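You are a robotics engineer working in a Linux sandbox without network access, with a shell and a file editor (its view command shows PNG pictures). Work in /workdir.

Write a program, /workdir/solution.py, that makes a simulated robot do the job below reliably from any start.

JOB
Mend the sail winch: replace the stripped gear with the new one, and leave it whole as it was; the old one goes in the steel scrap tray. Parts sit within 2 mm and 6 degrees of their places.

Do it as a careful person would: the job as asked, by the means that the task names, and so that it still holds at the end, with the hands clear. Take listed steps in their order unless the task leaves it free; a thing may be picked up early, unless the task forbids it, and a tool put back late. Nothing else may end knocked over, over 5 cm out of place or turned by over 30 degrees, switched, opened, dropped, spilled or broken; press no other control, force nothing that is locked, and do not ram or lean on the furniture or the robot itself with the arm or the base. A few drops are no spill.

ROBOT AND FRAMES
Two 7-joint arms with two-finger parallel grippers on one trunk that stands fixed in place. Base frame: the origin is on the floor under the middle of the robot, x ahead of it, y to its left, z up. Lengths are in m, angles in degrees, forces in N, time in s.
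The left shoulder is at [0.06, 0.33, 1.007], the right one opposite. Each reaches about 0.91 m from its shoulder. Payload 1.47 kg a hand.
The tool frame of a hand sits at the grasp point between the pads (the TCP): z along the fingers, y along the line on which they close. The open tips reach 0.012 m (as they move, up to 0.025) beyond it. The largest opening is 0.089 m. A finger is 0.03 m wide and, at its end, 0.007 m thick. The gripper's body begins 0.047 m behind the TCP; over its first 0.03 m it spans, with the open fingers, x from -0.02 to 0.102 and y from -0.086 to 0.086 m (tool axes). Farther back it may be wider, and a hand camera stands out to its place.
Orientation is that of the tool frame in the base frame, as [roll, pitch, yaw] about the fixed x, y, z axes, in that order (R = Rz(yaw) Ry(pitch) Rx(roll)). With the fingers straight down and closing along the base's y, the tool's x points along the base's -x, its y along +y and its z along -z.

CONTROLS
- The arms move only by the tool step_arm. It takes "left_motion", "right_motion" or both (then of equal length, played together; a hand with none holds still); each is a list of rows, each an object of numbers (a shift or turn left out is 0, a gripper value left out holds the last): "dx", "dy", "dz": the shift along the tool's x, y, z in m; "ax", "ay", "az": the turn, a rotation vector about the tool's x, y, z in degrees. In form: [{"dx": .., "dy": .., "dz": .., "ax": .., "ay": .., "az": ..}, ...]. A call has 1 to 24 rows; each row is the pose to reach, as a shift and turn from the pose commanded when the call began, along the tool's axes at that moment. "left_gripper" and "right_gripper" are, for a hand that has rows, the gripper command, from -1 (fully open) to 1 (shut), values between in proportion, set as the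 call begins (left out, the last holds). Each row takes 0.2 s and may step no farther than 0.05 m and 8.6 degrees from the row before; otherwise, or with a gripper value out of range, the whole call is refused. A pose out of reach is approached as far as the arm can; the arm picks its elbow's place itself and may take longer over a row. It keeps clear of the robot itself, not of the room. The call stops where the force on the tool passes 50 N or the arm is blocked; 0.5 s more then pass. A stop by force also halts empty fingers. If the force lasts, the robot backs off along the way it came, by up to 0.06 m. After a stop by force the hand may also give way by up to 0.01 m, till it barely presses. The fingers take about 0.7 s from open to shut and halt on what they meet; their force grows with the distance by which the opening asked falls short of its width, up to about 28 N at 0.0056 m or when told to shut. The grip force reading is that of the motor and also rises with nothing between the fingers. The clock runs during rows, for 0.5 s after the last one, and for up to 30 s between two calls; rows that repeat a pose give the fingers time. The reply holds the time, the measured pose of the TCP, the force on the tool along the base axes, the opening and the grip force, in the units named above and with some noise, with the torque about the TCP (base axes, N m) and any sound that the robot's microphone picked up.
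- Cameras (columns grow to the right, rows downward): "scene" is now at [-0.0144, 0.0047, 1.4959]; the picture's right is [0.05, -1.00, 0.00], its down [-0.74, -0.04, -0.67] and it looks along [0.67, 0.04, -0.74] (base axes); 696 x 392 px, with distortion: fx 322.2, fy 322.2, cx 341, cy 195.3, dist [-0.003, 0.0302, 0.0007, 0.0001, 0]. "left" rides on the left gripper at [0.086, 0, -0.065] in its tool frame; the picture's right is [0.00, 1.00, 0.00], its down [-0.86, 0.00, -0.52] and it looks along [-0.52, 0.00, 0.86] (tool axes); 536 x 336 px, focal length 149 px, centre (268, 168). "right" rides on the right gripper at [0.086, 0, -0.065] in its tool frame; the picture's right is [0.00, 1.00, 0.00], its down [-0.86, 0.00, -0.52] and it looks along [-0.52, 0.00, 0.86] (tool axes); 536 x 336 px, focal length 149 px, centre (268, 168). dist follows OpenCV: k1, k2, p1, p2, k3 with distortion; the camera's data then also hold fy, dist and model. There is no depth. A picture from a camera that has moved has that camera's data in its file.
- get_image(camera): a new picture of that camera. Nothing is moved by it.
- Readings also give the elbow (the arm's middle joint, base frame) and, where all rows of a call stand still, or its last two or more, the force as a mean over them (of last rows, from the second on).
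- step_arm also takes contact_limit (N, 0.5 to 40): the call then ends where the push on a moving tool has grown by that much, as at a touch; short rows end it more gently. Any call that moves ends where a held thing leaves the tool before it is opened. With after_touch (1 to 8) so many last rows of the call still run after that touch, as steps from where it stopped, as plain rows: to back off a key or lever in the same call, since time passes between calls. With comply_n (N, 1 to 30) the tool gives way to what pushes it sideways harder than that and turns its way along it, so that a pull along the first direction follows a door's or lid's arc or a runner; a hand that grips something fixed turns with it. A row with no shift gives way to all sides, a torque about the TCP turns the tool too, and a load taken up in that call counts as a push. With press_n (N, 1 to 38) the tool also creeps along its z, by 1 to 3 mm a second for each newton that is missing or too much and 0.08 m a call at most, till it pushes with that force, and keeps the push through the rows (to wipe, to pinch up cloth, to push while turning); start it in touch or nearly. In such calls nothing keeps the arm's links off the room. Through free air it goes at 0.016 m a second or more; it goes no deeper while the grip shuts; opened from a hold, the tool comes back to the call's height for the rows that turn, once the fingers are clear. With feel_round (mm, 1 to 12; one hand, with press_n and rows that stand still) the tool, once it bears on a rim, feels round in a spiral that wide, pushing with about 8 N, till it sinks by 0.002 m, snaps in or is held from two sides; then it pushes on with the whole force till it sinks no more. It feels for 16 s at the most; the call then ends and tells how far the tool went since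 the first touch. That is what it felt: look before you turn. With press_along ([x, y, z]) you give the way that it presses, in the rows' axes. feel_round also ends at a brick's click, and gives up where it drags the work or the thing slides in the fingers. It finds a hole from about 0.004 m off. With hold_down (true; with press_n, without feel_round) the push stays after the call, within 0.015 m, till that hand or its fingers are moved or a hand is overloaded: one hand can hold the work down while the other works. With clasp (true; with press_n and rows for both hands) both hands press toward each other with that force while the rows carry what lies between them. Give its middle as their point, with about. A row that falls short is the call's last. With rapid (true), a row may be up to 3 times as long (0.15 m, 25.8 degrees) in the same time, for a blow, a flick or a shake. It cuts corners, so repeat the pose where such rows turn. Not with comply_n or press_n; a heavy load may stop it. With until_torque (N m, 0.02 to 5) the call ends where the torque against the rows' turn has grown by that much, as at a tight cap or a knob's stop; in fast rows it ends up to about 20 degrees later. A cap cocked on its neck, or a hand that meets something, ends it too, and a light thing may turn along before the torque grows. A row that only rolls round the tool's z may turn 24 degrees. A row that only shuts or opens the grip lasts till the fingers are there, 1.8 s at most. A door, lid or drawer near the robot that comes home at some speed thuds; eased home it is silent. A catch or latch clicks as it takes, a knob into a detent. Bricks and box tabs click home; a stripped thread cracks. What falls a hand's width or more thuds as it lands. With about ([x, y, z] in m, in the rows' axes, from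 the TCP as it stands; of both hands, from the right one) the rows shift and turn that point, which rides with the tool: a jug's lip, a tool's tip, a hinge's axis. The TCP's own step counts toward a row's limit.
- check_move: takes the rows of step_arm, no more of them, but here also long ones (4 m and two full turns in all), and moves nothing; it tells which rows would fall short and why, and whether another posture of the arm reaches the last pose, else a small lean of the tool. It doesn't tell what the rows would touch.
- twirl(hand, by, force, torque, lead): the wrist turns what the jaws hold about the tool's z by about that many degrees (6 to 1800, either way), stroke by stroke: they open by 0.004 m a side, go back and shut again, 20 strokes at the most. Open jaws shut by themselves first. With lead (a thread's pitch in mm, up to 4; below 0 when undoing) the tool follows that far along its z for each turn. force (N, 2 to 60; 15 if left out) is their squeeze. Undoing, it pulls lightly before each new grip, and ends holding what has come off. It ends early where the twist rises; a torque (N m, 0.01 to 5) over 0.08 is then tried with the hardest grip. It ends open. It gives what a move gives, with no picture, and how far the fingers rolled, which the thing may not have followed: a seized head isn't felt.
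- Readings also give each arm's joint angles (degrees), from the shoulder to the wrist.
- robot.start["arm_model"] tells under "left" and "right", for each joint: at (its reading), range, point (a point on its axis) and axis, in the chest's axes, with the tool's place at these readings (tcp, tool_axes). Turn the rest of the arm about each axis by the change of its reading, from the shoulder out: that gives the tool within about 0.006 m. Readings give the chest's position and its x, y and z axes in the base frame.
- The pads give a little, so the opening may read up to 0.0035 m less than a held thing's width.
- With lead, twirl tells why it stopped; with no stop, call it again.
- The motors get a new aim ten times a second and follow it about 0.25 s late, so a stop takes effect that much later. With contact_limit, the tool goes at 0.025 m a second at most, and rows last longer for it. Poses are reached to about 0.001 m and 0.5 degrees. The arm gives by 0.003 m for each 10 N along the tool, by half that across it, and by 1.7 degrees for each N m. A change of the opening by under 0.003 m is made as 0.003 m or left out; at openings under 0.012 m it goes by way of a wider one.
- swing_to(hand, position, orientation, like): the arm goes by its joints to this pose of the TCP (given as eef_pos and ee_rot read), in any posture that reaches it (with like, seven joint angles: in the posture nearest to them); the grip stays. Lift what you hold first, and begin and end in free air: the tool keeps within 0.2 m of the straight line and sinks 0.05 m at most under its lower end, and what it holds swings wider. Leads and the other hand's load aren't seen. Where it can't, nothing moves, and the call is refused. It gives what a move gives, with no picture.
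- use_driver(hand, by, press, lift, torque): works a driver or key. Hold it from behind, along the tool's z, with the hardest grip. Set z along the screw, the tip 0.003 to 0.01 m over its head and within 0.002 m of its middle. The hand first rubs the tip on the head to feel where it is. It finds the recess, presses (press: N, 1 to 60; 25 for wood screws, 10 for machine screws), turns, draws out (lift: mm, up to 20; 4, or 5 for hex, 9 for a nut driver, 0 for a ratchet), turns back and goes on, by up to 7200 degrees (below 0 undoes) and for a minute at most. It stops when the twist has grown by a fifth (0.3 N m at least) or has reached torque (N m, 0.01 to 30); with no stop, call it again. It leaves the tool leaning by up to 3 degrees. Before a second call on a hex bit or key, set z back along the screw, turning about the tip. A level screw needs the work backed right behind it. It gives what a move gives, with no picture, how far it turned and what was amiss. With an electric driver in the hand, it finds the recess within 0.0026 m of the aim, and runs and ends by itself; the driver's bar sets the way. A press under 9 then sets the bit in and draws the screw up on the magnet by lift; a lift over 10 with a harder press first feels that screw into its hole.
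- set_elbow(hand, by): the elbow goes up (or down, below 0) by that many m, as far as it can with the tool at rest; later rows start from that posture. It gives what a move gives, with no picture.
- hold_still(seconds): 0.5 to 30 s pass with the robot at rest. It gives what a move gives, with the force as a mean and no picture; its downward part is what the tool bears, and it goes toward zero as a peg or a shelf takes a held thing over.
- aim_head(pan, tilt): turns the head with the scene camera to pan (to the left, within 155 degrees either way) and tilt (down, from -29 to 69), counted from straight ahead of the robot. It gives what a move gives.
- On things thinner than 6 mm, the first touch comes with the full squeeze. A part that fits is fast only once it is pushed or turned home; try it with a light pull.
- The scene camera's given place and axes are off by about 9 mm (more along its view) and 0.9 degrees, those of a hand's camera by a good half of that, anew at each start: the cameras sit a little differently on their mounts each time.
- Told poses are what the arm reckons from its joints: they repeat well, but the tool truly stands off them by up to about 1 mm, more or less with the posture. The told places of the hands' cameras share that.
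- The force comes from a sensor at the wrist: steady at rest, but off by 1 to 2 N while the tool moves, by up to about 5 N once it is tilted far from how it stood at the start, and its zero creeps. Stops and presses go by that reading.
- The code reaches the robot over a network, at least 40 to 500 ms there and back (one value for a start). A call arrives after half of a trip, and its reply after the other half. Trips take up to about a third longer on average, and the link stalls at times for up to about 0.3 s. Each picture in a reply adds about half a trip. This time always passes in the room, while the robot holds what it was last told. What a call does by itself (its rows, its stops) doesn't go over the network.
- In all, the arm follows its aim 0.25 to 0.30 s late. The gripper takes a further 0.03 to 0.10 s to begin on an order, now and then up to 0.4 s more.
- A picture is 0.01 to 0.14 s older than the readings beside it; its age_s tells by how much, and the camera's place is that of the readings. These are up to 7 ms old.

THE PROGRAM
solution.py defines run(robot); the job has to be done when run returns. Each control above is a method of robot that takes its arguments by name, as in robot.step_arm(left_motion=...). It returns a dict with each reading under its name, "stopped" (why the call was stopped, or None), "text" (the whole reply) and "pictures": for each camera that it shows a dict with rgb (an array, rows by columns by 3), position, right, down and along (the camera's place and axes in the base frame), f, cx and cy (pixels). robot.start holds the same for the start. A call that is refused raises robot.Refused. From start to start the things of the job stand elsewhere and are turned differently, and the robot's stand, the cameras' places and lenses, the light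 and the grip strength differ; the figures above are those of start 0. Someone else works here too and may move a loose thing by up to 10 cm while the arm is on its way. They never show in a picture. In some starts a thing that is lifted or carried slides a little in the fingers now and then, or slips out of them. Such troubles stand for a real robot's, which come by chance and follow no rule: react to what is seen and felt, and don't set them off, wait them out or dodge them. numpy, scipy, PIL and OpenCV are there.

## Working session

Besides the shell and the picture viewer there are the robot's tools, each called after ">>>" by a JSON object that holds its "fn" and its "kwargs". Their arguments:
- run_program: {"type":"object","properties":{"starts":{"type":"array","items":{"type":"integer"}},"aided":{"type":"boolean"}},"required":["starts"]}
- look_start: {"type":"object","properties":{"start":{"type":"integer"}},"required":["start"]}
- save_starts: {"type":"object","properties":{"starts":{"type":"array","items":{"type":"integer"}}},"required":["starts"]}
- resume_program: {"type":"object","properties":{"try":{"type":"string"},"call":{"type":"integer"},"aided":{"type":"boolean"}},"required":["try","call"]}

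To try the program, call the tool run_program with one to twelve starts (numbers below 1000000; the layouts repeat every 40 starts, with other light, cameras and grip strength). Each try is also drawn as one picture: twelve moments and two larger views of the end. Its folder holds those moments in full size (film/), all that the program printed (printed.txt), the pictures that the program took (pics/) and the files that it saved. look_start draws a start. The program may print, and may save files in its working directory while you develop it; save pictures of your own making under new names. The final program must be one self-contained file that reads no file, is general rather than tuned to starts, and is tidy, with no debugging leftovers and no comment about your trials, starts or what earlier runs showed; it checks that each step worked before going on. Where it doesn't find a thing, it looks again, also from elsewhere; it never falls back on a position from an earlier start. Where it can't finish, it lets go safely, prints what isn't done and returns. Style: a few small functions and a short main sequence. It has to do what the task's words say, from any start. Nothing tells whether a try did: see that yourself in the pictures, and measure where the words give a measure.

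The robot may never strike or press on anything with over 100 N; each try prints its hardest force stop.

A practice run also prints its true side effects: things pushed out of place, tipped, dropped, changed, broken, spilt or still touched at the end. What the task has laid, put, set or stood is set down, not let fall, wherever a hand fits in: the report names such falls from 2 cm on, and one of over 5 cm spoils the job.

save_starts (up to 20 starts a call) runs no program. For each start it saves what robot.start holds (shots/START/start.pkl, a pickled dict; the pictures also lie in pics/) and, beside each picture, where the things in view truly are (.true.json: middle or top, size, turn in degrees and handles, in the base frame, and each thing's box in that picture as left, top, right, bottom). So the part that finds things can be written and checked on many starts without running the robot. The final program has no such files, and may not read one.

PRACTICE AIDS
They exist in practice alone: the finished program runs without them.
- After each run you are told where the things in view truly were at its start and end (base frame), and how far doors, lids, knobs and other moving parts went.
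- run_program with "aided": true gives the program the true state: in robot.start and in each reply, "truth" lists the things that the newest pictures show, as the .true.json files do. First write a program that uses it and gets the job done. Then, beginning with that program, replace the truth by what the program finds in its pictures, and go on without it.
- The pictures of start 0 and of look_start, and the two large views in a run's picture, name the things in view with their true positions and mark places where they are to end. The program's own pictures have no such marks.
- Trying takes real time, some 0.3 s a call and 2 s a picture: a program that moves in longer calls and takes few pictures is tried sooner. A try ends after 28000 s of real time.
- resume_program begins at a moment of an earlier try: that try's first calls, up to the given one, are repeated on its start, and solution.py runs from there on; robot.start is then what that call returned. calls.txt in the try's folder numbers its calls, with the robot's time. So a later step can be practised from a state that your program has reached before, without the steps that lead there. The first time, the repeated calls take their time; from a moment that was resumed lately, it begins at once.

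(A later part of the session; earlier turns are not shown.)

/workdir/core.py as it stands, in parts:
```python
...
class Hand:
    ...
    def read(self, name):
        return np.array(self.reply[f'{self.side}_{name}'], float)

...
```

View /workdir/m.png

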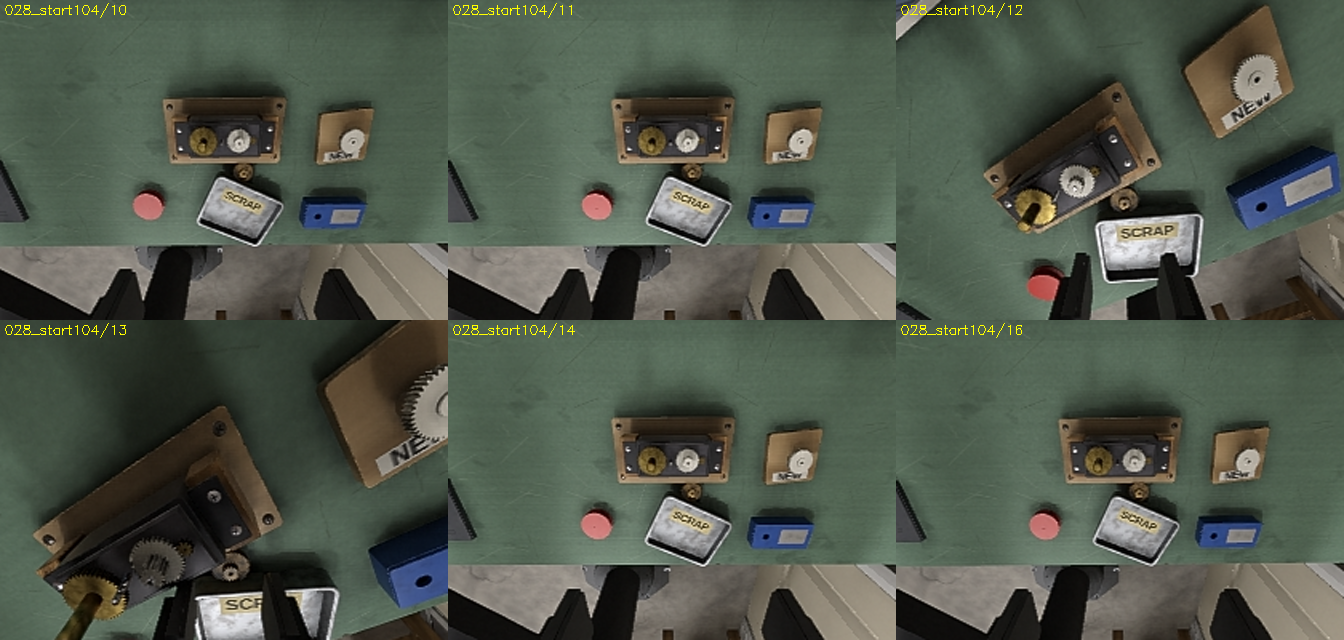

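```bash
cd /workdir && ls && cat core.py
```

```text
aided.py
brief.sh
cal.py
core.py
core_v1.py
core_v2.py
crop.py
crop2.py
crop3.py
data.py
e1.py
e2.py
e3.py
e4.py
e5.py
e6.py
e7.py
e8.py
inh.py
inject.py
lib0.py
log.txt
m.png
m.py
mk.sh
mounts.pkl
pics
pose.py
runs
shots
sm.sh
solution.py
start0
t1.py
t2.py
t20.py
t21.py
t22.py
t23.py
t24.py
t25.pkl
t25.py
t3.py
t4.py
t5.py
t6.py
t7.py
t8.py
t9.py
tab.py
tail.py
v.py
vis.py
x1.py
x2.py
x3.py
x4.py
x5.py
x6.py
z.png
"""Mends the sail winch: drum and cover off, stripped gear to the scrap tray, new gear, cover and drum on."""
from collections import namedtuple
from contextlib import suppress

import cv2
import numpy as np
from scipy.optimize import least_squares
from scipy.spatial.transform import Rotation

UP = np.array([0.0, 0.0, 1.0])
SHOULDER = {'left': np.array([0.06, 0.33, 1.007]), 'right': np.array([0.06, -0.33, 1.007])}
TIP = 0.0255     # how far the nearly shut fingertips reach beyond the TCP
OPEN = 0.089     # the widest opening
POKE = 0.014     # the opening at which the fingertips feel and press
SPARE = 0.014    # how much wider than a part the fingers open to take it
TRAVEL = 0.125   # height of the TCP over the bench at which a held part clears the winch
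CELL = 0.002     # cell size of the map of the bench


class Trouble(Exception):
    """The job cannot go on."""


class Mishap(Trouble):
    """A part has left the fingers, or cannot be taken as it lies."""


# ---------------------------------------------------------------- geometry

def unit(heading):
    return np.array([np.cos(np.radians(heading)), np.sin(np.radians(heading)), 0.0])


def bearing(vector):
    return np.degrees(np.arctan2(vector[1], vector[0]))


def wrap(angle):
    return (angle + 180) % 360 - 180


def axes(heading):
    return np.array([unit(heading), unit(heading + 90), UP])


def placed(points, at, heading):
    return points @ axes(heading) + at


def apart(a, b):
    return np.linalg.norm((a - b)[..., :2], axis=-1)


def attitude(heading, lean):
    """Fingers down, the camera looking toward the heading, the fingertips leaning that way too."""
    return Rotation.from_euler('ZY', [heading, 180 - lean], degrees=True)


def lattice(half_x, half_y, cell):
    x, y = np.meshgrid(*(np.arange(-h, h + cell / 2, cell) for h in (half_x, half_y)), indexing='ij')
    return np.dstack([x, y, 0 * x])


def peak(scores, places):
    return places[np.unravel_index(scores.argmax(), scores.shape)]


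def cylinder(radius, *heights):
    return np.array([radius * unit(a) + z * UP for a in range(0, 360, 10) for z in heights])


def box(length, width, height):
    return np.array([(x * length, y * width, z) for x in (-0.5, 0.5) for y in (-0.5, 0.5) for z in (0, height)])


# seat: the part's foot in the winch's frame (x toward the drum, z up from the bench)
# top, grip: height of its top face, and of the fingertips that hold it, over its foot
# lead: how far it slides on to its seat; pull: the most force that may be used to take it off
# shape: the corners of its convex pieces
Part = namedtuple('Part', 'name colour width top grip lead pull seat shape')
DRUM = Part('drum', 'red', 0.0378, 0.015, 0.003, 0.009, 40, (0.0212, 0, 0.0705), [cylinder(0.019, 0, 0.015)])
COVER = Part('cover', 'blue', 0.036, 0.0245, 0.0075, 0.034, 40, (0, 0, 0.0455), [box(0.0735, 0.0357, 0.0245)])
OLD = Part('stripped gear', 'brown', 0.0226, 0.012, 0.0068, 0.017, 15, (0.0032, 0, 0.049),
           [cylinder(0.0115, 0.006, 0.012), cylinder(0.0045, 0, 0.014)])
NEW = OLD._replace(name='new gear', colour='grey')
GEARS = OLD, NEW
PEG, TRAY_FLOOR = 0.020, 0.004   # heights at which a gear rests on its peg and in the tray


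# ---------------------------------------------------------------- seeing

def pixels(image, px):
    flat = px.reshape(len(px), -1, 2).astype('f4')
    return cv2.remap(image.astype('f4'), flat, None, cv2.INTER_LINEAR).reshape(px.shape[:-1] + image.shape[2:])


def grown(mask, by):
    return cv2.distanceTransform((~mask).astype('u1'), cv2.DIST_L2, 3) <= by


def share(layer, kernel):
    """The mean of a map under a kernel's shape, at every cell."""
    return cv2.filter2D(layer, -1, (kernel / kernel.sum()).astype('f4'), borderType=cv2.BORDER_CONSTANT)


def room_in(bare):
    """How far each cell of a map lies from anything but bare bench."""
    bare = cv2.medianBlur((bare > 0.5).astype('u1'), 3)
    return cv2.distanceTransform(np.pad(bare, 1), cv2.DIST_L2, 5)[1:-1, 1:-1] * CELL


def gap(px, corners):
    """How far pixels lie outside the convex hull of the corners."""
    hull = corners[cv2.convexHull(corners.astype('f4'), returnPoints=False)[:, 0]]
    along = np.roll(hull, -1, 0) - hull
    out = along[:, ::-1] * [1, -1] / (np.linalg.norm(along, axis=1, keepdims=True) + 1e-9)
    return (px @ out.T - (hull * out).sum(1)).max(1)


def area(px):
    return cv2.contourArea(cv2.convexHull(px.astype('f4')))


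def solve(misfit, guess):
    """Robust least squares, for unknowns in mm and degrees and a misfit in pixels."""
    def slope(x):
        here = misfit(x)
        return np.array([(misfit(x + 0.02 * e) - here) / 0.02 for e in np.eye(len(x))]).T
    for scale in (2.0, 0.4):
        guess = least_squares(misfit, guess, slope, loss='cauchy', f_scale=scale, ftol=1e-5, max_nfev=40).x
    return guess


class View:
    """A picture with its camera, sorted into colours after balancing it on the green bench."""

    def __init__(self, picture, mount=np.zeros(6)):
        self.told = np.array([picture[k] for k in ('right', 'down', 'along')]), np.array(picture['position'])
        self.f, self.centre = picture['f'], np.array([picture['cx'], picture['cy']])
        self.correct(mount)
        self.rgb = picture['rgb'].astype('f4')
        self.soft = cv2.GaussianBlur(self.rgb, (0, 0), 0.7)
        r, g, b = cv2.split(self.soft)
        bench = (2 * g - r - b > 0.24 * g) & (g > r) & (g > b) & (g > 30)
        if bench.any():
            r, g, b = cv2.split(self.soft * np.float32([82, 100, 83]) / np.median(self.soft[bench], 0))
        warm, yellow = (r - g) / (r + g + b + 30), (g - b) / (r + g + b + 30)
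        self.colour = dict(red=(warm > 0.06) & (warm - yellow > 0.06),
                           blue=(yellow < -0.045) & (warm < 0.02),
                           green=(warm < -0.03) & (yellow > 0.02),
                           brown=(warm > 0.048) & (yellow > 0.6 * warm),
                           yellow=(abs(warm - 0.025) < 0.023) & (yellow > 0.055) & (g > 50),
                           grey=(abs(warm - 0.005) < 0.033) & (abs(yellow - 0.025) < 0.045) & (g > 18),
                           white=(abs(warm) < 0.028) & (abs(yellow - 0.015) < 0.035) & (g > 85))

    def correct(self, mount):
        """Applies the camera's offset on its mount: a shift in mm and a turn in degrees."""
        told, origin = self.told
        self.axes, self.origin = cv2.Rodrigues(np.radians(mount[3:]))[0] @ told, origin + mount[:3] @ told / 1000

    def project(self, points):
        p = (points - self.origin) @ self.axes.T
        return p[..., :2] / np.maximum(p[..., 2:], 1e-3) * self.f + self.centre

    def ray(self, px):
        return np.r_[(px - self.centre) / self.f, 1] @ self.axes

    def at_height(self, px, z):
        return self.origin + self.ray(px) * (z - self.origin[2]) / min(self.ray(px)[2], -1e-3)

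    def seen(self, colour, points):
        return pixels(self.colour[colour], self.project(points))

    def blobs(self, colour):
        n, labels, stats, middles = cv2.connectedComponentsWithStats(self.colour[colour].astype('u1'))
        return [(labels == i, middles[i]) for i in range(1, n) if stats[i, cv2.CC_STAT_AREA] >= 25]

    def outline(self, mask):
        """Points on the convex parts of a blob's edge, half way between the colours inside and outside."""
        contours = cv2.findContours(mask.astype('u1'), cv2.RETR_EXTERNAL, cv2.CHAIN_APPROX_NONE)[0]
        edge = np.concatenate(contours)[:, 0].astype(float)
        edge = edge[gap(edge, edge) > -1.2]
        out = -pixels(np.dstack(np.gradient(cv2.GaussianBlur(mask.astype('f4'), (0, 0), 1.5))[::-1]), edge)
        out /= np.linalg.norm(out, axis=1, keepdims=True) + 1e-9
        colour = pixels(self.rgb, edge[:, None] + out[:, None] * np.linspace(-2.5, 2, 10)[:, None])
        colour -= colour[:, -1:]
        inside = np.clip((colour * colour[:, :1]).sum(-1) / ((colour[:, :1] ** 2).sum(-1) + 1e-6), 0, 1)
        return edge + out * (0.5 * inside.sum(1, keepdims=True) - 2.75)


def spot_winch(view):
    """A red drum on a blue cover with bench around them, unlike the drawings: (drum, cover, place, heading)."""
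    best, found = 0.1, None
    for red, middle in view.blobs('red'):
        radius, near = np.sqrt(red.sum() / np.pi), grown(red, 4)
        blue = np.any([red & False] + [mask for mask, _ in view.blobs('blue') if (mask & near).any()], axis=0)
        if blue.sum() > 0.25 * red.sum():
            score = view.colour['green'][grown(red, 4 * radius) & ~grown(red, 1.5 * radius)].mean()
            if score > best:
                drum = view.origin + view.ray(middle) * view.f * 0.0215 / radius
                heading = bearing(drum - view.at_height(np.argwhere(blue).mean(0)[::-1], drum[2] - 0.014))
                best, found = score, (red, blue, drum - 0.0212 * unit(heading) - 0.08 * UP, heading)
    return found


def fit_winch(views, at, heading, height_known):
    """Fits the winch's place and heading, and the camera's offset on its mount, to the views of it."""
    sightings = [(view, found) for view in views for found in [spot_winch(view)] if found]
    edges = [(view, part, view.outline(mask)) for view, found in sightings for part, mask in zip((DRUM, COVER), found)]

    def misfit(x):
        for view in views:
            view.correct(x[4:])
        shown = [gap(edge, view.project(placed(part.shape[0] + part.seat, at + x[:3] / 1000, heading + x[3])))
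                 for view, part, edge in edges]
        level = x[2] if height_known else x[4:7] @ views[0].told[0][:, 2]
        return np.concatenate(shown + [x[4:] / [20, 20, 20, 2, 2, 2], np.full(100, level)])
    x = solve(misfit, np.zeros(10))
    if len(sightings) < len(views) - 1 or np.median(abs(misfit(x))) > 0.7:
        raise Trouble('the winch is not seen clearly')
    return at + x[:3] / 1000, heading + x[3], x[4:]


def find_body(view, part, z, allowed):
    """The drum or the cover with its foot at height z: (score, foot, heading)."""
    found = [(0, None, 0)]
    for mask, middle in view.blobs(part.colour):
        at = view.at_height(middle, z + 0.7 * part.top) - 0.7 * part.top * UP
        if not allowed(at):
            continue
        edge = view.outline(mask)

        def corners(x):
            return view.project(placed(part.shape[0], at + [x[0] / 1000, x[1] / 1000, 0], x[2]))
        x = min(([0, 0, a] for a in range(0, 180, 15)), key=lambda x: abs(gap(edge, corners(x))).sum())
        x = solve(lambda x: gap(edge, corners(x)), x)
        foot, size = at + [x[0] / 1000, x[1] / 1000, 0], area(edge) / area(corners(x)) + 1e-6
        end = lattice(0.004, 0.008, CELL) + [0.02, 0, part.top]
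        heading = max((x[2], x[2] + 180), key=lambda h: view.seen(part.colour, placed(end, foot, h)).mean())
        found.append(((abs(gap(edge, corners(x))) < 1.5).mean() * min(size, 1 / size), foot, heading))
    return max(found, key=lambda f: f[0])


def find_gear(view, colour, floor, likely):
    """A gear of this colour standing on the likely cells of a map: (score, foot, heading)."""
    r = np.linalg.norm(lattice(0.03, 0.03, CELL), axis=-1)
    face = floor + OLD.top * UP
    ground = sum(view.seen(c, face) for c in ('green', 'brown', 'yellow'))
    if colour == 'brown':
        ground = 1 - view.seen(colour, face)
    score = share(view.seen(colour, face), r < 0.0105) * share(ground, abs(r - 0.022) < 0.008) * likely
    middle = centre_gear(view, peak(score, face)) if colour == 'white' else peak(score, face)
    return score.max(), middle - OLD.top * UP, 0


def centre_gear(view, middle):
    """Where the pale face drops off to the rim and to the dark bore most evenly."""
    trials = (middle + lattice(0.004, 0.004, 0.0002)).reshape(-1, 1, 3)
    spokes = np.array([unit(a) for a in range(0, 360, 6)])

    def drop(pale, dark, rise):
        a, b = (pixels(view.soft[..., 2], view.project(trials + r * spokes + rise * UP)) for r in (pale, dark))
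        return np.tanh(3 * (a - b) / (a + b + 1)).mean(1)
    return trials[np.argmax(drop(0.01, 0.0122, 0) + drop(0.0024, 0.0005, 0.002)), 0]


def find_tray(view, floor):
    """The steel tray with its yellow label: (score, the middle of its floor)."""
    label, steel = view.seen('yellow', floor + TRAY_FLOOR * UP), 1 - view.seen('green', floor + 0.016 * UP)
    scores = []
    for heading in range(0, 360, 10):
        x, y, _ = np.moveaxis(lattice(0.074, 0.074, CELL) @ axes(heading).T, -1, 0)
        rim, tag = np.maximum(abs(x) - 0.048, abs(y) - 0.038), np.maximum(abs(x) - 0.03, abs(y + 0.012) - 0.009)
        scores.append(np.maximum(share(label, tag < 0) - share(label, (tag > 0) & (rim < 0)), 0)
                      * (share(steel, abs(rim + 0.006) < 0.006) - share(steel, abs(rim - 0.006) < 0.006)))
    score = np.max(scores, axis=0)
    return score.max(), peak(score, floor) + TRAY_FLOOR * UP


def fit_pose(views, part, rough):
    """How a part lies over a rough place on the bench, from its silhouettes: (score, middle, rotation)."""
    pieces = part.shape - np.mean(part.shape, (0, 1))
    size = np.linalg.norm(pieces, axis=-1).max()
    heights = np.arange(0, 0.036 if part in GEARS else 0.11, CELL)
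    trials = rough + lattice(0.024, 0.024, CELL)[:, :, None] + heights[:, None] * UP
    labels = [view.colour[part.colour] - 1.0 * view.colour['green'] for view in views]
    at = peak(sum(pixels(cv2.GaussianBlur(label, (0, 0), 400 * size), view.project(trials))
                  for view, label in zip(views, labels)), trials)
    window = lattice(1.5, 1.5, 0.06).reshape(-1, 3)[:, :2] * size
    patches = [view.project(at) + window * view.f / np.linalg.norm(at - view.origin) for view in views]
    shown = np.concatenate([pixels(label, px) for label, px in zip(labels, patches)])

    def turn(x):
        return Rotation.from_euler('ZXZ', x[3:], degrees=True)

    def misfit(x):
        body = pieces @ turn(x).as_matrix().T + at + x[:3] / 1000
        out = [np.min([gap(px, view.project(piece)) for piece in body], 0) for view, px in zip(views, patches)]
        covered, afloat = (1 - np.tanh(np.concatenate(out))) / 2, np.tanh(400 * (body[..., 2].min() - rough[2]))
        return np.r_[abs(shown) * covered - np.maximum(shown, 0), np.full(400, afloat / 2)]

    def error(x):
        return (misfit(x) ** 2).sum()
    starts = [min((np.r_[0, 0, 0, yaw, tilt, 0] for yaw in range(0, 360, 20)), key=error) for tilt in (10, 40, 90, 170)]
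    x = min((solve(misfit, start) for start in starts), key=error)
    middle, rot = at + x[:3] / 1000, turn(x)
    if part not in GEARS and sum(shows_top(view, part, middle, rot) for view in views) < 0:
< truncated lines 369-596 >
...n GEARS)
        return off_winch & (abs(x) < 0.34) & (y > self.back + 0.01) & (y < 0.22)

    def find(self, view, part, near=None):
        """The (foot, heading) of a part that stands upright in this view, or None."""
        def allowed(points):
            return self.may_lie(part, points) & (near is None or apart(points, near) < 0.03)
        cells = allowed(self.floor)
        if part is NEW:
            score, foot, heading = find_gear(view, 'white', self.floor + PEG * UP, cells)
            if view.seen('brown', foot - 0.008 * UP + lattice(0.024, 0.024, CELL)).mean() < 0.25:
                score, foot, heading = find_gear(view, 'white', self.floor, cells)
        elif part is OLD:
            score, foot, heading = find_gear(view, OLD.colour, self.floor - 0.004 * UP, cells & self.was_bare)
        else:
            score, foot, heading = find_body(view, part, self.at[2], allowed)
        return (foot, heading) if score > 0.55 else None

    def search(self, finder, name):
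        for view in self.overviews():
            found = finder(view)
            if found is not None:
                return found
        raise Mishap(f'the {name} is not found')

    def study(self, part):
        """Looks from all sides at one likely place after another till a fallen part fits: (middle, rotation)."""
        tried, likely = [], np.maximum(self.was_bare, 0.4 * self.may_lie(part, self.floor))

        def untried(points):
            return np.all([apart(points, place) > 0.02 for place in tried], 0)
        for view in self.overviews():
            if part in GEARS:
                score, place, _ = find_gear(view, part.colour, self.floor, likely * untried(self.floor))
            else:
                score, place, _ = find_body(view, part, self.at[2], lambda at: self.may_lie(part, at) & untried(at))
            if score > 0.1:
                tried.append(place)
                score, middle, rot = fit_pose(list(self.circle(place, 0.105 if part in GEARS else 0.145)), part, place)
                if score > 0.7:
                    return middle, rot
        raise Trouble(f'the {part.name} is lost')

    def clearance(self, pos, heading, lean, opening):
        """The hand's distance from the winch and from the board that leans behind it."""
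        x, y, z = self.local(pos + attitude(heading, lean).apply(hand_corners(opening))).T
        winch = np.maximum(np.hypot(np.maximum(abs(x) - 0.055, 0), np.maximum(abs(y) - 0.02, 0)), z - 0.08)
        return min(winch.min(), (y - self.back + 0.4 * z).min())

    def crowding(self, part, foot, heading):
        """How much of the bench under the open fingers is taken up by other things."""
        if self.hand.holds or foot[2] > self.at[2] + PEG / 2:
            return 0
        finger = lattice(0.016, 0.004, CELL).reshape(-1, 3) + [0, (part.width + SPARE) / 2 + 0.004, 0]
        under = placed(np.r_[finger, -finger], foot + part.grip * UP, heading)
        own = gap(self.view.project(under), self.view.project(placed(part.shape[0], foot, heading))) < 5
        return np.mean(~own & (self.view.seen('green', under) < 0.5))

    def plan(self, part, foot, headings, toward=np.zeros(3)):
        """The clearest and most upright pose in which the hand holds a part with its foot here."""
        tips, poses = foot + part.grip * UP, []
        for heading in headings:
            lean = self.hand.least_lean(tips + (TIP + 0.02) * UP, heading)
            if lean is not None:
                pos = tips - attitude(heading, lean).apply(TIP * UP)
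                clear = min(self.clearance(pos, heading, lean, part.width + 0.02), 0.012)
                cost = abs(lean) / 4 + abs(wrap(heading - self.axis)) / 90 - 600 * clear - toward @ unit(heading)
                poses.append((cost + 30 * self.crowding(part, foot, heading), pos, heading, lean))
        if not poses:
            raise Trouble(f'the {part.name} is out of reach')
        return min(poses, key=lambda pose: pose[0])[1:]

    def free_spot(self, level=False):
        """Bare bench near the winch where the upright hand has room, or by the front edge for a level hand."""
        cost = apart(self.floor, self.point(0, 0.05, 0)) - 6 * np.minimum(self.room, 0.062)
        if level:
            cost += 4 * np.maximum(0.09 - self.local(self.floor)[..., 1], 0)
            cost += 4 * np.maximum(0.5 - apart(self.floor, SHOULDER[self.hand.side]), 0)
        for i in np.argsort(cost, axis=None):
            spot = self.floor.reshape(-1, 3)[i]
            if (self.room.flat[i] > 0.04 and self.hand.reaches(spot + TRAVEL * UP, self.axis)
                    and self.clearance(spot + 0.027 * UP, self.axis, 0, 0.055) > 0.015):
                self.room = np.minimum(self.room, apart(self.floor, spot) - 0.04)
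                return spot
        raise Trouble('there is no free room on the bench')

    def take_off(self, part):
        """Draws a part straight up off the winch, a little at a time; tells how high it sat, or None if not there."""
        hand = self.hand
        self.travel(self.over_seat(part, 0), self.axis, 0, POKE, height=0.145)
        high = self.feel_top(part)
        if high < -0.003:
            return None
        pos = self.over_seat(part, part.grip + high)
        hand.go(pos + (part.top + 0.005) * UP, self.axis)
        hand.set(part.width + SPARE)
        if hand.go(pos, self.axis, contact_limit=5) and hand.pos[2] > pos[2] + 0.002:
            return None
        hand.go(pos, self.axis, within=0.0006)
        slack = hand.read('ft_force')[2]
        if not hand.grip(part):
            return None
        while hand.pos[2] < pos[2] + 0.003:
            if slack - hand.read('ft_force')[2] > part.pull:
                hand.set(part.width + SPARE)
                raise Trouble(f'the {part.name} does not come off')
            hand.step([{'dz': -0.0015}] * 2)
        self.rise(max(TRAVEL, TRAVEL + high))
        return high

    def set_down(self, pos, heading, lean):
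        """Lowers the held part till it bears, and lets go."""
        hand, part = self.hand, self.hand.holds
        hand.go(pos + 0.035 * UP, heading, lean)
        hand.go(pos - 0.008 * UP, heading, lean, contact_limit=2)
        hand.set(part.width + 0.01)
        hand.go(hand.pos + 0.03 * UP, heading, lean)

    def put_aside(self):
        pose = self.plan(self.hand.holds, self.free_spot(), [self.hand.heading])
        self.travel(*pose)
        self.set_down(*pose)

    def seize(self, part, pos, heading, lean):
        """Lowers the fingers round a loose part, as far as they get, and lifts it; tells whether it is held true."""
        hand = self.hand
        short = hand.go(pos, heading, lean, contact_limit=4)
        if short:
            further = 2.6 * (hand.read('gripper_width') - 0.018) ** 2   # what the tips gain in reach as they shut
            pos = hand.pos + (further + 0.001) * UP
        hand.go(pos, heading, lean, within=0.0006)
        if not hand.grip(part):
            raise Mishap(f'the {part.name} is not gripped')
        if hand.go(pos + 0.025 * UP, heading, lean, contact_limit=15):
            hand.set(part.width + SPARE)
            raise Mishap(f'the {part.name} is caught')
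        return not short and abs(lean) < 3 and abs(hand.holds.width - part.width) < 0.003

    def pick(self, part):
        """Takes an upright part, looking again on the way down; tells the heading at which it goes on the winch."""
        hand = self.hand
        for _ in range(4):
            found = self.search(lambda view: self.find(view, part), part.name)
            turns = (found[1], found[1] + 180) if part is COVER else self.axis + np.arange(0, 360, 15)
            pos, heading, lean = self.plan(part, found[0], turns)
            self.travel(pos, heading, lean, part.width + SPARE)
            for look in range(3):
                found = self.find(hand.look(), part, found[0])
                if not found:
                    break
                if part is COVER:
                    heading += wrap(2 * (found[1] - heading)) / 2
                pos, heading, lean = self.plan(part, found[0], [heading])
                if look < 2 and hand.go(pos + 0.03 * UP, heading, lean, contact_limit=4):
                    raise Mishap(f'the {part.name} is hemmed in')
            else:
                if self.seize(part, pos, heading, lean) or part is OLD:
                    return self.axis + (180 * round((heading - found[1]) / 180) if part is COVER else 0)
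                self.put_aside()
        raise Mishap(f'the {part.name} is not gripped')

    def grab(self, part, middle, rot):
        """Takes a part as it lies; tells the lean that brings it nearest to upright."""
        (length, _, up), turns = rot.as_matrix().T, self.axis + np.arange(0, 360, 10)
        if part is COVER:
            turns = bearing(length) + np.array([0, 180])
            if abs(length[2]) < 0.3:
                part, turns = part._replace(width=0.0735), turns + 90
        pos, heading, lean = self.plan(part, middle - (part.grip + 0.004) * UP, turns, -20 * up)
        self.travel(pos, heading, lean, part.width + SPARE, height=0.145)
        self.seize(part, pos, heading, lean)
        self.rise(max(TRAVEL, pos[2] - self.at[2] + 0.03))
        tilt = 180 if up[2] < -0.8 else np.degrees(np.arctan2(-up @ unit(heading), up[2]))
        return max(lean - max(tilt, 0), -78)

    def stand_up(self, part, shift):
        """Turns a fallen part over till it stands upright on the bench; with shift, moves it in any case."""
        for _ in range(6):
            middle, rot = self.study(part)
            if not shift and rot.apply(UP)[2] > 0.985 and middle[2] < self.at[2] + part.top:
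                return
            lean, spot, shift = self.grab(part, middle, rot), self.free_spot(level=True), False
            heading = self.axis + np.clip(bearing(self.local(SHOULDER[self.hand.side]) - self.local(spot)), 65, 115)
            self.travel(spot, heading)
            self.hand.raise_elbow()
            self.set_down(spot - attitude(heading, lean).apply(TIP * UP) + 0.008 * UP, heading, lean)
            self.rise()
            for rest in (0.6, 0.3, 0):
                self.hand.go(self.hand.pos, heading, rest * lean)
                self.hand.raise_elbow()
        raise Trouble(f'the {part.name} does not stand')

    def insert(self, part, heading):
        """Lowers the held part on to its seat, feeling for the pin if it bears early; tells whether it went on."""
        hand, pos = self.hand, self.over_seat(part, part.grip)
        self.travel(pos, heading)
        hand.go(pos + (part.lead + 0.006) * UP, heading, within=0.0005)
        hand.snapped = False
        hand.go(pos - 0.002 * UP, heading, contact_limit=3)
        if hand.pos[2] > pos[2] + 0.004:
            hand.step([{}] * 3, press_n=4, feel_round=4)
        return hand.pos[2] < pos[2] + 0.6 * part.lead

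    def press_home(self, part):
        """Lets go and presses the part with the fingertips till it snaps; tells whether it then sits at home."""
        hand, over = self.hand, self.over_seat(part, part.top + 0.014)
        hand.set(part.width + 0.012)
        hand.go(over, hand.heading)
        hand.go(over, self.axis, 0, POKE)
        high = self.feel_top(part)
        for force in (4,) if part is NEW else (8, 14, 20, 28, 38):
            if hand.snapped or high < 0.0004:
                break
            hand.step([{}] * 6, press_n=force, comply_n=2)
        hand.go(over, self.axis)
        return abs(self.feel_top(part)) < (0.0015 if hand.snapped else 0.0007)

    def remove(self, part, shift=False):
        """Gets a part from the winch, or from where it fell, to stand upright on the bench."""
        for _ in range(4):
            with suppress(Mishap):
                next(self.overviews())
                high = self.take_off(part)
                if high is not None:
                    self.put_aside()
                if high is None or high > 0.003:
                    self.stand_up(part, shift)
                return
        raise Trouble(f'the {part.name} cannot be held')

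    def tray(self, view):
        """The middle of the tray's floor and whether the stripped gear lies in it, or None."""
        score, middle = find_tray(view, self.floor)
        gear = find_gear(view, OLD.colour, self.floor + TRAY_FLOOR * UP, apart(self.floor, middle) < 0.04)
        return (middle, gear[0] > 0.4) if score > 0.15 else None

    def to_tray(self, tray):
        """Sets the held gear in the tray, looking again on the way down."""
        for height in (TRAVEL, 0.08):
            pos, heading, lean = self.plan(OLD, tray, self.axis + np.arange(0, 360, 15))
            self.travel(pos, heading, lean)
            self.hand.go(np.r_[pos[:2], self.at[2] + height], heading, self.hand.lean)
            tray = (self.tray(self.hand.look()) or [tray])[0]
        self.set_down(*self.plan(OLD, tray, [heading]))

    def scrap(self, winch_open):
        """Sees to it that the stripped gear lies in the tray."""
        for _ in range(5):
            tray, done = self.search(self.tray, 'tray')
            if done:
                return
            with suppress(Mishap):
                if not winch_open or self.take_off(OLD) is None:
                    self.pick(OLD)
                self.to_tray(tray)
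        raise Trouble('the stripped gear is not in the tray')

    def fit(self, part):
        """Fetches a part and seats it on the winch; where that fails, it is stood on the bench and taken anew."""
        for attempt in range(6):
            if attempt:
                self.remove(part, shift=attempt > 1)
            with suppress(Mishap):
                if not self.insert(part, self.pick(part)):
                    self.put_aside()
                elif self.press_home(part):
                    return
        raise Trouble(f'the {part.name} does not go home')

    def withdraw(self):
        """Sets down whatever is held and lifts the open hand clear."""
        with suppress(Trouble, self.hand.robot.Refused):
            if self.hand.holds:
                self.put_aside()
            self.rise(0.2)
            self.hand.set(OPEN)


def run(robot):
    steps = [('take off the drum', Bench.remove, DRUM), ('take off the cover', Bench.remove, COVER),
             ('scrap the stripped gear', Bench.scrap, True), ('fit the new gear', Bench.fit, NEW),
             ('refit the cover', Bench.fit, COVER), ('refit the drum', Bench.fit, DRUM),
             ('check the tray', Bench.scrap, False)]
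    bench = None
    try:
        bench = Bench(*choose_hand(robot))
        bench.survey()
        while steps:
            _, action, what = steps[0]
            action(bench, what)
            steps.pop(0)
    except (Trouble, robot.Refused) as trouble:
        print(f'Stopped: {trouble}. Not done: {", ".join(step[0] for step in steps)}.')
    if bench:
        bench.withdraw()
```

```bash
cd /workdir && cat mk.sh inject.py x6.py tail.py sm.sh
```

```text
#!/bin/bash
cd /workdir
(cat core.py; echo; echo "TRACE_BIG = [n for n in ('survey','remove','scrap','fit','take_off','put_aside','pick','insert','press_home','withdraw','study','grab','stand_up','to_tray','recover') if hasattr(Bench, n)]"; echo "TRACE_SMALL = [n for n in ('find','tray','plan','free_spot','feel_top','set_down','seize') if hasattr(Bench, n)]"; cat tail.py) > solution.py
python3 -c "import ast;ast.parse(open('solution.py').read())"


# ======== development only: lets a part go on purpose, to exercise the recovery ========
J = dict(left={}, rng=None)
_go = Hand.go
def go(self, pos, heading, lean=0, opening=None, within=0.003, **how):
    part = self.holds
    if part and part.name in J['left'] and not how:
        d = np.linalg.norm(pos - self.pos)
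        if d > J['left'][part.name]:
            k = J['left'].pop(part.name) / d
            _go(self, self.pos + k * (pos - self.pos), self.heading + k * wrap(heading - self.heading), self.lean + k * (lean - self.lean))
            log('INJECT', part.name, state())
            self.holds = None
            self.step([{}], part.width + 0.005)
            self.holds = part
            self.step([{}] * 3, 0)
        else:
            J['left'][part.name] -= d
    return _go(self, pos, heading, lean, opening, within, **how)
Hand.go = go
def seed(robot): J['rng'] = np.random.default_rng(int(abs(robot.start['pictures']['scene']['position']).sum() * 1e4 + robot.start['pictures']['scene']['f'] * 10) + SALT)
SALT = 3
_main = run
def run(robot):
    seed(robot); rng = J['rng']
    part = (DRUM, COVER, DRUM, COVER, OLD)[rng.integers(5)]
    J['left'] = {part.name: rng.uniform(0.05, 0.12) if part is OLD else rng.uniform(0.04, 0.13)}
    _main(robot)


# ======== development logging only ========
import pickle, time, traceback, functools
np.set_printoptions(precision=4, suppress=True, linewidth=200)
LOG = open('log.txt', 'w', buffering=1)
S = dict(n=0, depth=0, truth={}, hand=None, bench=None)
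TN = {'drum': 'winch drum', 'cover': 'gear cover', 'stripped gear': 'stripped gear', 'new gear': 'new gear'}
def log(*a): print('  ' * S['depth'] + ' '.join(str(x) for x in a), file=LOG)
def fmt(x):
    if isinstance(x, Part): return x.name
    if isinstance(x, (tuple, list)): return '(' + ', '.join(fmt(y) for y in x) + ')'
    if isinstance(x, (float, np.floating)): return '%.4f' % x
    if isinstance(x, Rotation): return 'rot'
    if isinstance(x, np.ndarray) and x.size > 12: return 'arr'
    return 'view' if isinstance(x, View) else 'fn' if callable(x) else str(x)
def state():
    h = S['hand']
    if not h: return ''
    b = S['bench']
    p = b.local(h.pos) * 1000 if b else h.pos
    return 't=%.0f p=%s h=%.1f l=%.1f w=%.4f F=%s e=%s' % (h.reply['time'], np.round(p, 1), wrap(h.heading - (b.axis if b else 0)), h.lean, h.read('gripper_width'), h.read('ft_force'), np.round(h.read('elbow')[1:], 2))
def trace(cls, name, pre=True):
    f = getattr(cls, name)
    @functools.wraps(f)
    def g(self, *a, **k):
        if cls is Bench: S['bench'], S['hand'] = self, self.hand
        if pre: log('>', name, fmt(a))
        S['depth'] += 1
        try: r = f(self, *a, **k)
        except Exception as e:
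            S['depth'] -= 1; log('!', name, repr(e), state()); raise
        S['depth'] -= 1
        log('<', name, fmt(r), state() if name not in ('find', 'tray', 'plan', 'free_spot', 'in_tray') else '')
        if name == 'find' and r and TN[a[1].name] in S['truth']:
            t = S['truth'][TN[a[1].name]]
            log('    err', np.round((r[0] - [*t['centre'][:2], t['foot_top_z'][0]]) @ axes(self.axis).T * 1000, 1), '%.1f' % wrap(r[1] - t['yaw'] - 180), 'tilt', t['tilt'])
        if name == 'study':
            t = S['truth'].get(TN[a[0].name]); up = r[1].apply(UP)
            log('    POSE', np.round(self.local(r[0]) * 1000), 'tilt %.0f' % np.degrees(np.arccos(up[2])), t and ('true', np.round(self.local(np.array(t['centre'])) * 1000).tolist(), t['tilt']))
        if name == 'survey':
            log('SURVEY', self.at, self.axis, self.hand.mount.round(2), 'back', self.back)
            if 'gear cover' in S['truth']:
                t = S['truth']['gear cover']; log('SURVEYERR', np.round((self.at - [*t['centre'][:2], 0.74]) @ axes(self.axis).T * 1000, 1), '%.2f' % wrap(self.axis - t['yaw'] - 180))
        return r
    setattr(cls, name, g)
for n in TRACE_BIG: trace(Bench, n)
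for n in TRACE_SMALL: trace(Bench, n, False)
trace(Hand, 'grip', False)
def _look(self):
    r = self.robot.get_image(camera=self.side)
    S['truth'] = {t['name']: t for t in r.get('truth', []) if 'centre' in t}
    b = S['bench']
    pickle.dump(dict(r['pictures'][self.side], truth=S['truth'], side=self.side, tcp=self.pos, rot=self.rot.as_matrix(), width=self.read('gripper_width'), time=self.reply['time'],
                     mount=self.mount, at=b.at.copy(), axis=b.axis, back=getattr(b, 'back', None)), open('%02d.pkl' % S['n'], 'wb'))
    log('look', S['n']); S['n'] += 1
    part = S.pop('fell', None)
    if part:
        t = S['truth'].get(TN[part.name])
        log('LANDED', part.name, S['n'] - 1, t and (np.round(b.local(np.array(t['centre'])) * 1000).tolist(), 'tilt', t['tilt'], 'yaw', round(wrap(t['yaw'] + 180 - b.axis))))
    return View(r['pictures'][self.side], self.mount)
Hand.look = _look
_step = Hand.step
def step(self, rows, opening=None, **how):
    part = self.holds
    try: return _step(self, rows, opening, **how)
    except Mishap:
        S['fell'] = part; raise
    finally:
        ex = [x for x in self.reply['text'].split('\n') if not x.startswith(('left_', 'right_', 'time', 'chest', 'head', 'right joints', 'left joints', 'stopped in row'))]
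        st = self.reply['stopped']
        if ex or st or 'press_n' in how: log('.', {k: v for k, v in how.items()}, ' '.join(ex)[:170], '' if not st else 'touch' if 'as much as' in st else st[:120], state())
Hand.step = step
_fit_pose = fit_pose
def fit_pose(views, part, rough):
    r = _fit_pose(views, part, rough)
    log('FIT', part.name, 'at', np.round(S['bench'].local(rough) * 1000), 'score %.2f' % r[0], 'views to', S['n'] - 1)
    return r
_run = run
def run(robot):
    try: _run(robot)
    except Exception:
        traceback.print_exc(); log(traceback.format_exc())
    log('END', state())
#!/bin/bash
# short summary of logs
for d in "$@"; do echo "== $d $(grep -h SURVEYERR $d/log.txt | cut -c10-) picks=$(grep -c '> pick' $d/log.txt) felt=$(grep -c feel_round $d/log.txt) $(tail -1 $d/log.txt | cut -c1-10) elbow $(grep -oE 'e=\[[^]]*\]' $d/log.txt | tr -d 'e=[]' | awk 'NR==1{a=b=$1} {if($1<a)a=$1; if($1>b)b=$1} END{print a,b}')"
grep -hE '^ *! (fit|remove|scrap|pick|insert|seize|grab|study|put_aside|to_tray|take_off|survey|set_down)|< find None|< tray None|grip False|seize False|insert False|press_home False|Traceback|LANDED|INJECT|POSE|FIT.*score 0.[0-6]|crack|leant|passed|blocked' $d/log.txt | tr -s ' ' | sed -e 's/ h=.*//' -e "s/Mishap('a part slipped out of the fingers')/slip/" | cut -c1-120 | uniq | head -${N:-8}; cat $d/printed.txt 2>/dev/null | head -5; done
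```

```bash
cd /workdir && sed -n 292,530p core.py
```

```text
    def turn(x):
        return Rotation.from_euler('ZXZ', x[3:], degrees=True)

    def misfit(x):
        body = pieces @ turn(x).as_matrix().T + at + x[:3] / 1000
        out = [np.min([gap(px, view.project(piece)) for piece in body], 0) for view, px in zip(views, patches)]
        covered, afloat = (1 - np.tanh(np.concatenate(out))) / 2, np.tanh(400 * (body[..., 2].min() - rough[2]))
        return np.r_[abs(shown) * covered - np.maximum(shown, 0), np.full(400, afloat / 2)]

    def error(x):
        return (misfit(x) ** 2).sum()
    starts = [min((np.r_[0, 0, 0, yaw, tilt, 0] for yaw in range(0, 360, 20)), key=error) for tilt in (10, 40, 90, 170)]
    x = min((solve(misfit, start) for start in starts), key=error)
    middle, rot = at + x[:3] / 1000, turn(x)
    if part not in GEARS and sum(shows_top(view, part, middle, rot) for view in views) < 0:
        rot = rot * Rotation.from_euler('x', np.pi)
    return 1 - (misfit(x)[:len(shown)] ** 2).sum() / (np.maximum(shown, 0).sum() + 1), middle, rot


def shows_top(view, part, middle, rot):
    """Over 0 if the cover's label is on its top, or the drum's bore underneath, when it is turned so."""
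    up = rot.apply(UP)
    facing = up @ (view.origin - middle)
    face = middle + (lattice(0.012, 0.012, CELL) + np.sign(facing) * part.top / 2 * UP) @ rot.as_matrix().T
    if part is COVER:
        return facing * (view.seen('grey', face).mean() - 0.2)
    if abs(up[2]) < 0.4:   # a drum on its rim hides its bore, but one half turned over faces away from the robot
        return up[:2] @ middle[:2]
    red = pixels(view.soft[..., 0], view.project(face)) + 1
    return facing * (0.22 - np.ptp(red[4:9, 4:9]) / np.median(red))


# ---------------------------------------------------------------- moving

class Hand:
    """One arm with its gripper and camera. Poses are a TCP position, a heading and a lean."""

    def __init__(self, robot, side, reply):
        self.robot, self.side, self.reply = robot, side, reply
        self.sign = 1 if side == 'left' else -1
        self.mount, self.holds, self.snapped = np.zeros(6), None, False

    def read(self, name):
        return np.array(self.reply[f'{self.side}_{name}'], float)

    pos = property(lambda self: self.read('eef_pos'))
    rot = property(lambda self: Rotation.from_euler('xyz', self.read('ee_rot'), degrees=True))
    heading = property(lambda self: bearing(self.rot.apply([0, 1, 0])) - 90)
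    lean = property(lambda self: np.degrees(np.arcsin(self.rot.apply(UP) @ unit(self.heading))))

    def look(self):
        return View(self.robot.get_image(camera=self.side)['pictures'][self.side], self.mount)

    def step(self, rows, opening=None, **how):
        """Plays rows; tells whether a touch ended them."""
        if opening is not None:
            how[f'{self.side}_gripper'] = float(np.clip(1 - 2 * opening / OPEN, -1, 1))
        self.reply = self.robot.step_arm(**{f'{self.side}_motion': rows}, **how)
        heard = ' '.join(line for line in self.reply['text'].split('\n') if 'heard' in line)
        self.snapped = 'snap' in heard or self.snapped and 'pop' not in heard
        if self.holds and self.read('gripper_width') < 0.7 * self.holds.width:
            self.holds = None
            raise Mishap('a part slipped out of the fingers')
        stop = self.reply['stopped']
        if not stop or 'left the tool' in stop:
            return False
        if not {'contact_limit', 'press_n'} & set(how):
            raise Trouble(f'the arm was stopped: {stop}')
        return True

    def set(self, opening):
        self.holds = None
        self.step([{}] * 3, opening)

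    def grip(self, part):
        """Shuts the fingers on a part, and opens them again if it is not there; tells whether it is held."""
        self.set(0)
        if self.read('gripper_width') > 0.3 * part.width:
            self.holds = part._replace(width=self.read('gripper_width'))
        else:
            self.set(part.width + SPARE)
        return bool(self.holds)

    def raise_elbow(self):
        self.reply = self.robot.set_elbow(hand=self.side, by=0.2)

    def twist(self, pos, heading):
        """Roughly where the last joint stands in its range of a full turn."""
        return self.sign * (heading - bearing(pos - SHOULDER[self.side])) % 360

    def reaches(self, pos, heading, lean=0):
        along = attitude(heading, lean).apply(UP)
        arm = pos - 0.247 * along - SHOULDER[self.side]
        out = arm - along * (arm @ along)
        return np.linalg.norm(arm - 0.076 * out / np.linalg.norm(out)) < 0.639 and 20 < self.twist(pos, heading) < 340

    def least_lean(self, pos, heading, near=0):
        leans = sorted(range(-30, 31, 2), key=lambda lean: abs(lean - near))
        return next((lean for lean in leans if self.reaches(pos, heading, lean)), None)

    def nearest(self, pos, heading, lean=0):
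        """This place, drawn toward the shoulder if the arm would not reach it."""
        places = pos - np.arange(0, 0.3, 0.002)[:, None] * unit(bearing(pos - SHOULDER[self.side]))
        return next((place for place in places if self.reaches(place, heading, lean)), pos)

    def go(self, pos, heading, lean=0, opening=None, within=0.003, **how):
        """Moves straight to a pose, turning the way that the wrist has room; tells whether a touch ended it."""
        for _ in range(5):
            turn = wrap(heading - self.heading)
            free = self.sign * (self.twist(pos, heading) - self.read('joint angles')[6] - 180)
            turn += 360 * round((free - turn) / 360)
            n = int(max(np.linalg.norm(pos - self.pos) / 0.03, np.hypot(turn, lean - self.lean) / 7.5)) + 1
            rows, here, back = [], self.pos, self.rot.inv()
            for k in np.arange(1, min(n, 22) + 1) / n:
                via, angles = here + k * (pos - here), (self.heading + k * turn, self.lean + k * (lean - self.lean))
                via = self.nearest(via, *angles) if abs(turn) > 20 else via
                row = np.r_[back.apply(via - here), (back * attitude(*angles)).as_rotvec(degrees=True)]
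                rows.append(dict(zip(('dx', 'dy', 'dz', 'ax', 'ay', 'az'), row.tolist())))
            if self.step(rows, opening, **how):
                return True
            opening = None
            if n <= 22 and np.abs(pos - self.pos).max() < within:
                break
        if np.linalg.norm(pos - self.pos) > 0.006:
            raise Trouble('a place is out of reach')
        return False

    def visit(self, pos, heading):
        """Looks from this pose, or from as near to it as the arm gets."""
        self.go(self.nearest(pos, heading), heading, 0, OPEN)
        return self.look()


def hand_corners(opening):
    """Points on the outside of the fingers, the gripper's body and its camera, in the tool's frame."""
    y = opening / 2
    side = [(0.015, y + 0.008, TIP), (0.015, y + 0.02, 0), (0.015, y + 0.035, -0.02), (0.025, y + 0.042, -0.047)]
    camera = [(x, y, -0.047) for x in (0.05, 0.075, 0.102) for y in (-0.018, 0.018)]
    return np.array([(a * x, b * y, z) for x, y, z in side for a in (-1, 0, 1) for b in (-1, 1)] + camera)


def choose_hand(robot):
    """Finds the winch with the head's camera and draws the farther arm back: (hand, rough place of the winch)."""
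    hands = [Hand(robot, side, robot.start) for side in SHOULDER]

    def draw_back(hand):
        hand.go(SHOULDER[hand.side] * [0, 0.85, 0] + [0.33, 0, 1.12], 0)
        for other in hands:
            other.reply = hand.reply
    found = spot_winch(View(robot.start['pictures']['scene']))
    for pan in (0, 40, -40, 80, -80):
        if not found:
            for hand in hands:
                draw_back(hand)
            robot.aim_head(pan=pan, tilt=48)
            found = spot_winch(View(robot.get_image(camera='scene')['pictures']['scene']))
    if not found:
        raise Trouble('the winch is not found')
    near, far = sorted(hands, key=lambda hand: apart(SHOULDER[hand.side], found[2]))
    draw_back(far)
    return near, found[2]


# ---------------------------------------------------------------- the job

class Bench:
    """The winch and what lies round it, as worked on by one hand."""

    def __init__(self, hand, at):
        self.hand, self.at, self.axis = hand, at, 0

    def point(self, x, y, z):
        return placed(np.array([x, y, z]), self.at, self.axis)

    def local(self, points):
        return (points - self.at) @ axes(self.axis).T

    def over_seat(self, part, height):
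        """The TCP's place when the fingertips stand this high over the foot of the seated part."""
        return self.point(*part.seat) + (height + TIP) * UP

    def survey(self):
        """Measures the winch, the bench's height, the camera's offset and the foot of the board behind."""
        hand = self.hand
        homeward = bearing(SHOULDER[hand.side] - self.at)
        for aside in (0, 0.12, -0.12):
            view = hand.visit(self.at + 0.26 * UP + 0.04 * unit(homeward) + aside * unit(homeward + 90), homeward)
            found = spot_winch(view)
            if found:
                break
        else:
            raise Trouble('the winch is not found')
        self.at, self.axis, _ = fit_winch([view], *found[2:], False)
        stands = [(0, 0.02, 180), (-0.05, 0.03, 90), (0.07, 0.03, 90), (0.07, 0, 0), (0, 0.06, 0), (0, -0.04, 0)]
        views = [hand.visit(self.point(x, y, 0.145), self.axis + turn) for x, y, turn in stands]
        self.at, self.axis, _ = fit_winch(views, self.at, self.axis, False)
        self.travel(self.over_seat(DRUM, 0), self.axis, 0, POKE, height=0.145)
        self.at[2] += self.feel_top(DRUM, 0.025)
        self.at, self.axis, hand.mount = fit_winch(views, self.at, self.axis, True)
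        self.floor = placed(lattice(0.34, 0.22, CELL), self.at, self.axis)
        bare = np.max([view.seen('green', self.floor) for view in views], axis=0)
        self.back = self.local(self.floor[0, np.argmax(bare[145:195].mean(0) > 0.5)])[1]
        self.was_bare = room_in(bare) > 0.005

    def rise(self, height=TRAVEL):
        hand = self.hand
        pos = np.r_[hand.pos[:2], self.at[2] + height]
        if hand.pos[2] < pos[2] - 0.003:
            lean = hand.least_lean(pos, hand.heading, hand.lean)
            hand.go(pos, hand.heading, hand.lean if lean is None else lean)

    def travel(self, pos, heading, lean=0, opening=None, height=TRAVEL):
        """Goes up, then across till it is over a place."""
        self.rise(height)
        pos = np.r_[pos[:2], self.at[2] + height]
        self.hand.go(pos, heading, self.hand.least_lean(pos, heading, lean) or 0, opening)

    def feel_top(self, part, depth=0.004):
        """Lowers the fingertips on to the seated part; tells how much higher than its home its top stands."""
        top = self.over_seat(part, part.top)
        if not self.hand.go(top - depth * UP, self.axis, contact_limit=2):
            return -depth
        return self.hand.pos[2] - top[2]

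    def overviews(self):
        """Yields views of the bench from one place after another, and maps the free room from each."""
        for x, y, turn in ((0, 0.04, 90), (-0.12, 0.04, 90), (0.12, 0.04, 90), (0.05, 0.08, 0), (-0.05, 0.08, 180)):
            self.rise()
            self.view = self.hand.visit(self.point(x, y, 0.22), self.axis + turn)
            self.room = room_in(self.view.seen('green', self.floor))
            yield self.view

    def circle(self, place, height):
        """Yields views of a place from four sides, keeping away from the board."""
        for heading in bearing(SHOULDER[self.hand.side] - place) + np.array([-135, -45, 45, 135]):
            x, y, _ = self.local(place - 0.04 * unit(heading))
            yield self.hand.visit(self.point(x, max(y, self.back + 0.09), height), heading)
            self.hand.raise_elbow()
```

```bash
cd /workdir && sed -n 530,540p core.py && ./mk.sh && cat inject.py x6.py >> solution.py && python3 -c "import ast;ast.parse(open('solution.py').read())" && echo ok
```

```text
            self.hand.raise_elbow()

    def may_lie(self, part, points):
        """Where a loose part is looked for: before the board, and a gear not among the winch's own."""
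        x, y, _ = np.moveaxis(self.local(points), -1, 0)
        off_winch = (abs(x) > 0.06) | (abs(y) > 0.03) | (part not in GEARS)
        return off_winch & (abs(x) < 0.34) & (y > self.back + 0.01) & (y < 0.22)

    def find(self, view, part, near=None):
        """The (foot, heading) of a part that stands upright in this view, or None."""
        def allowed(points):
ok
```

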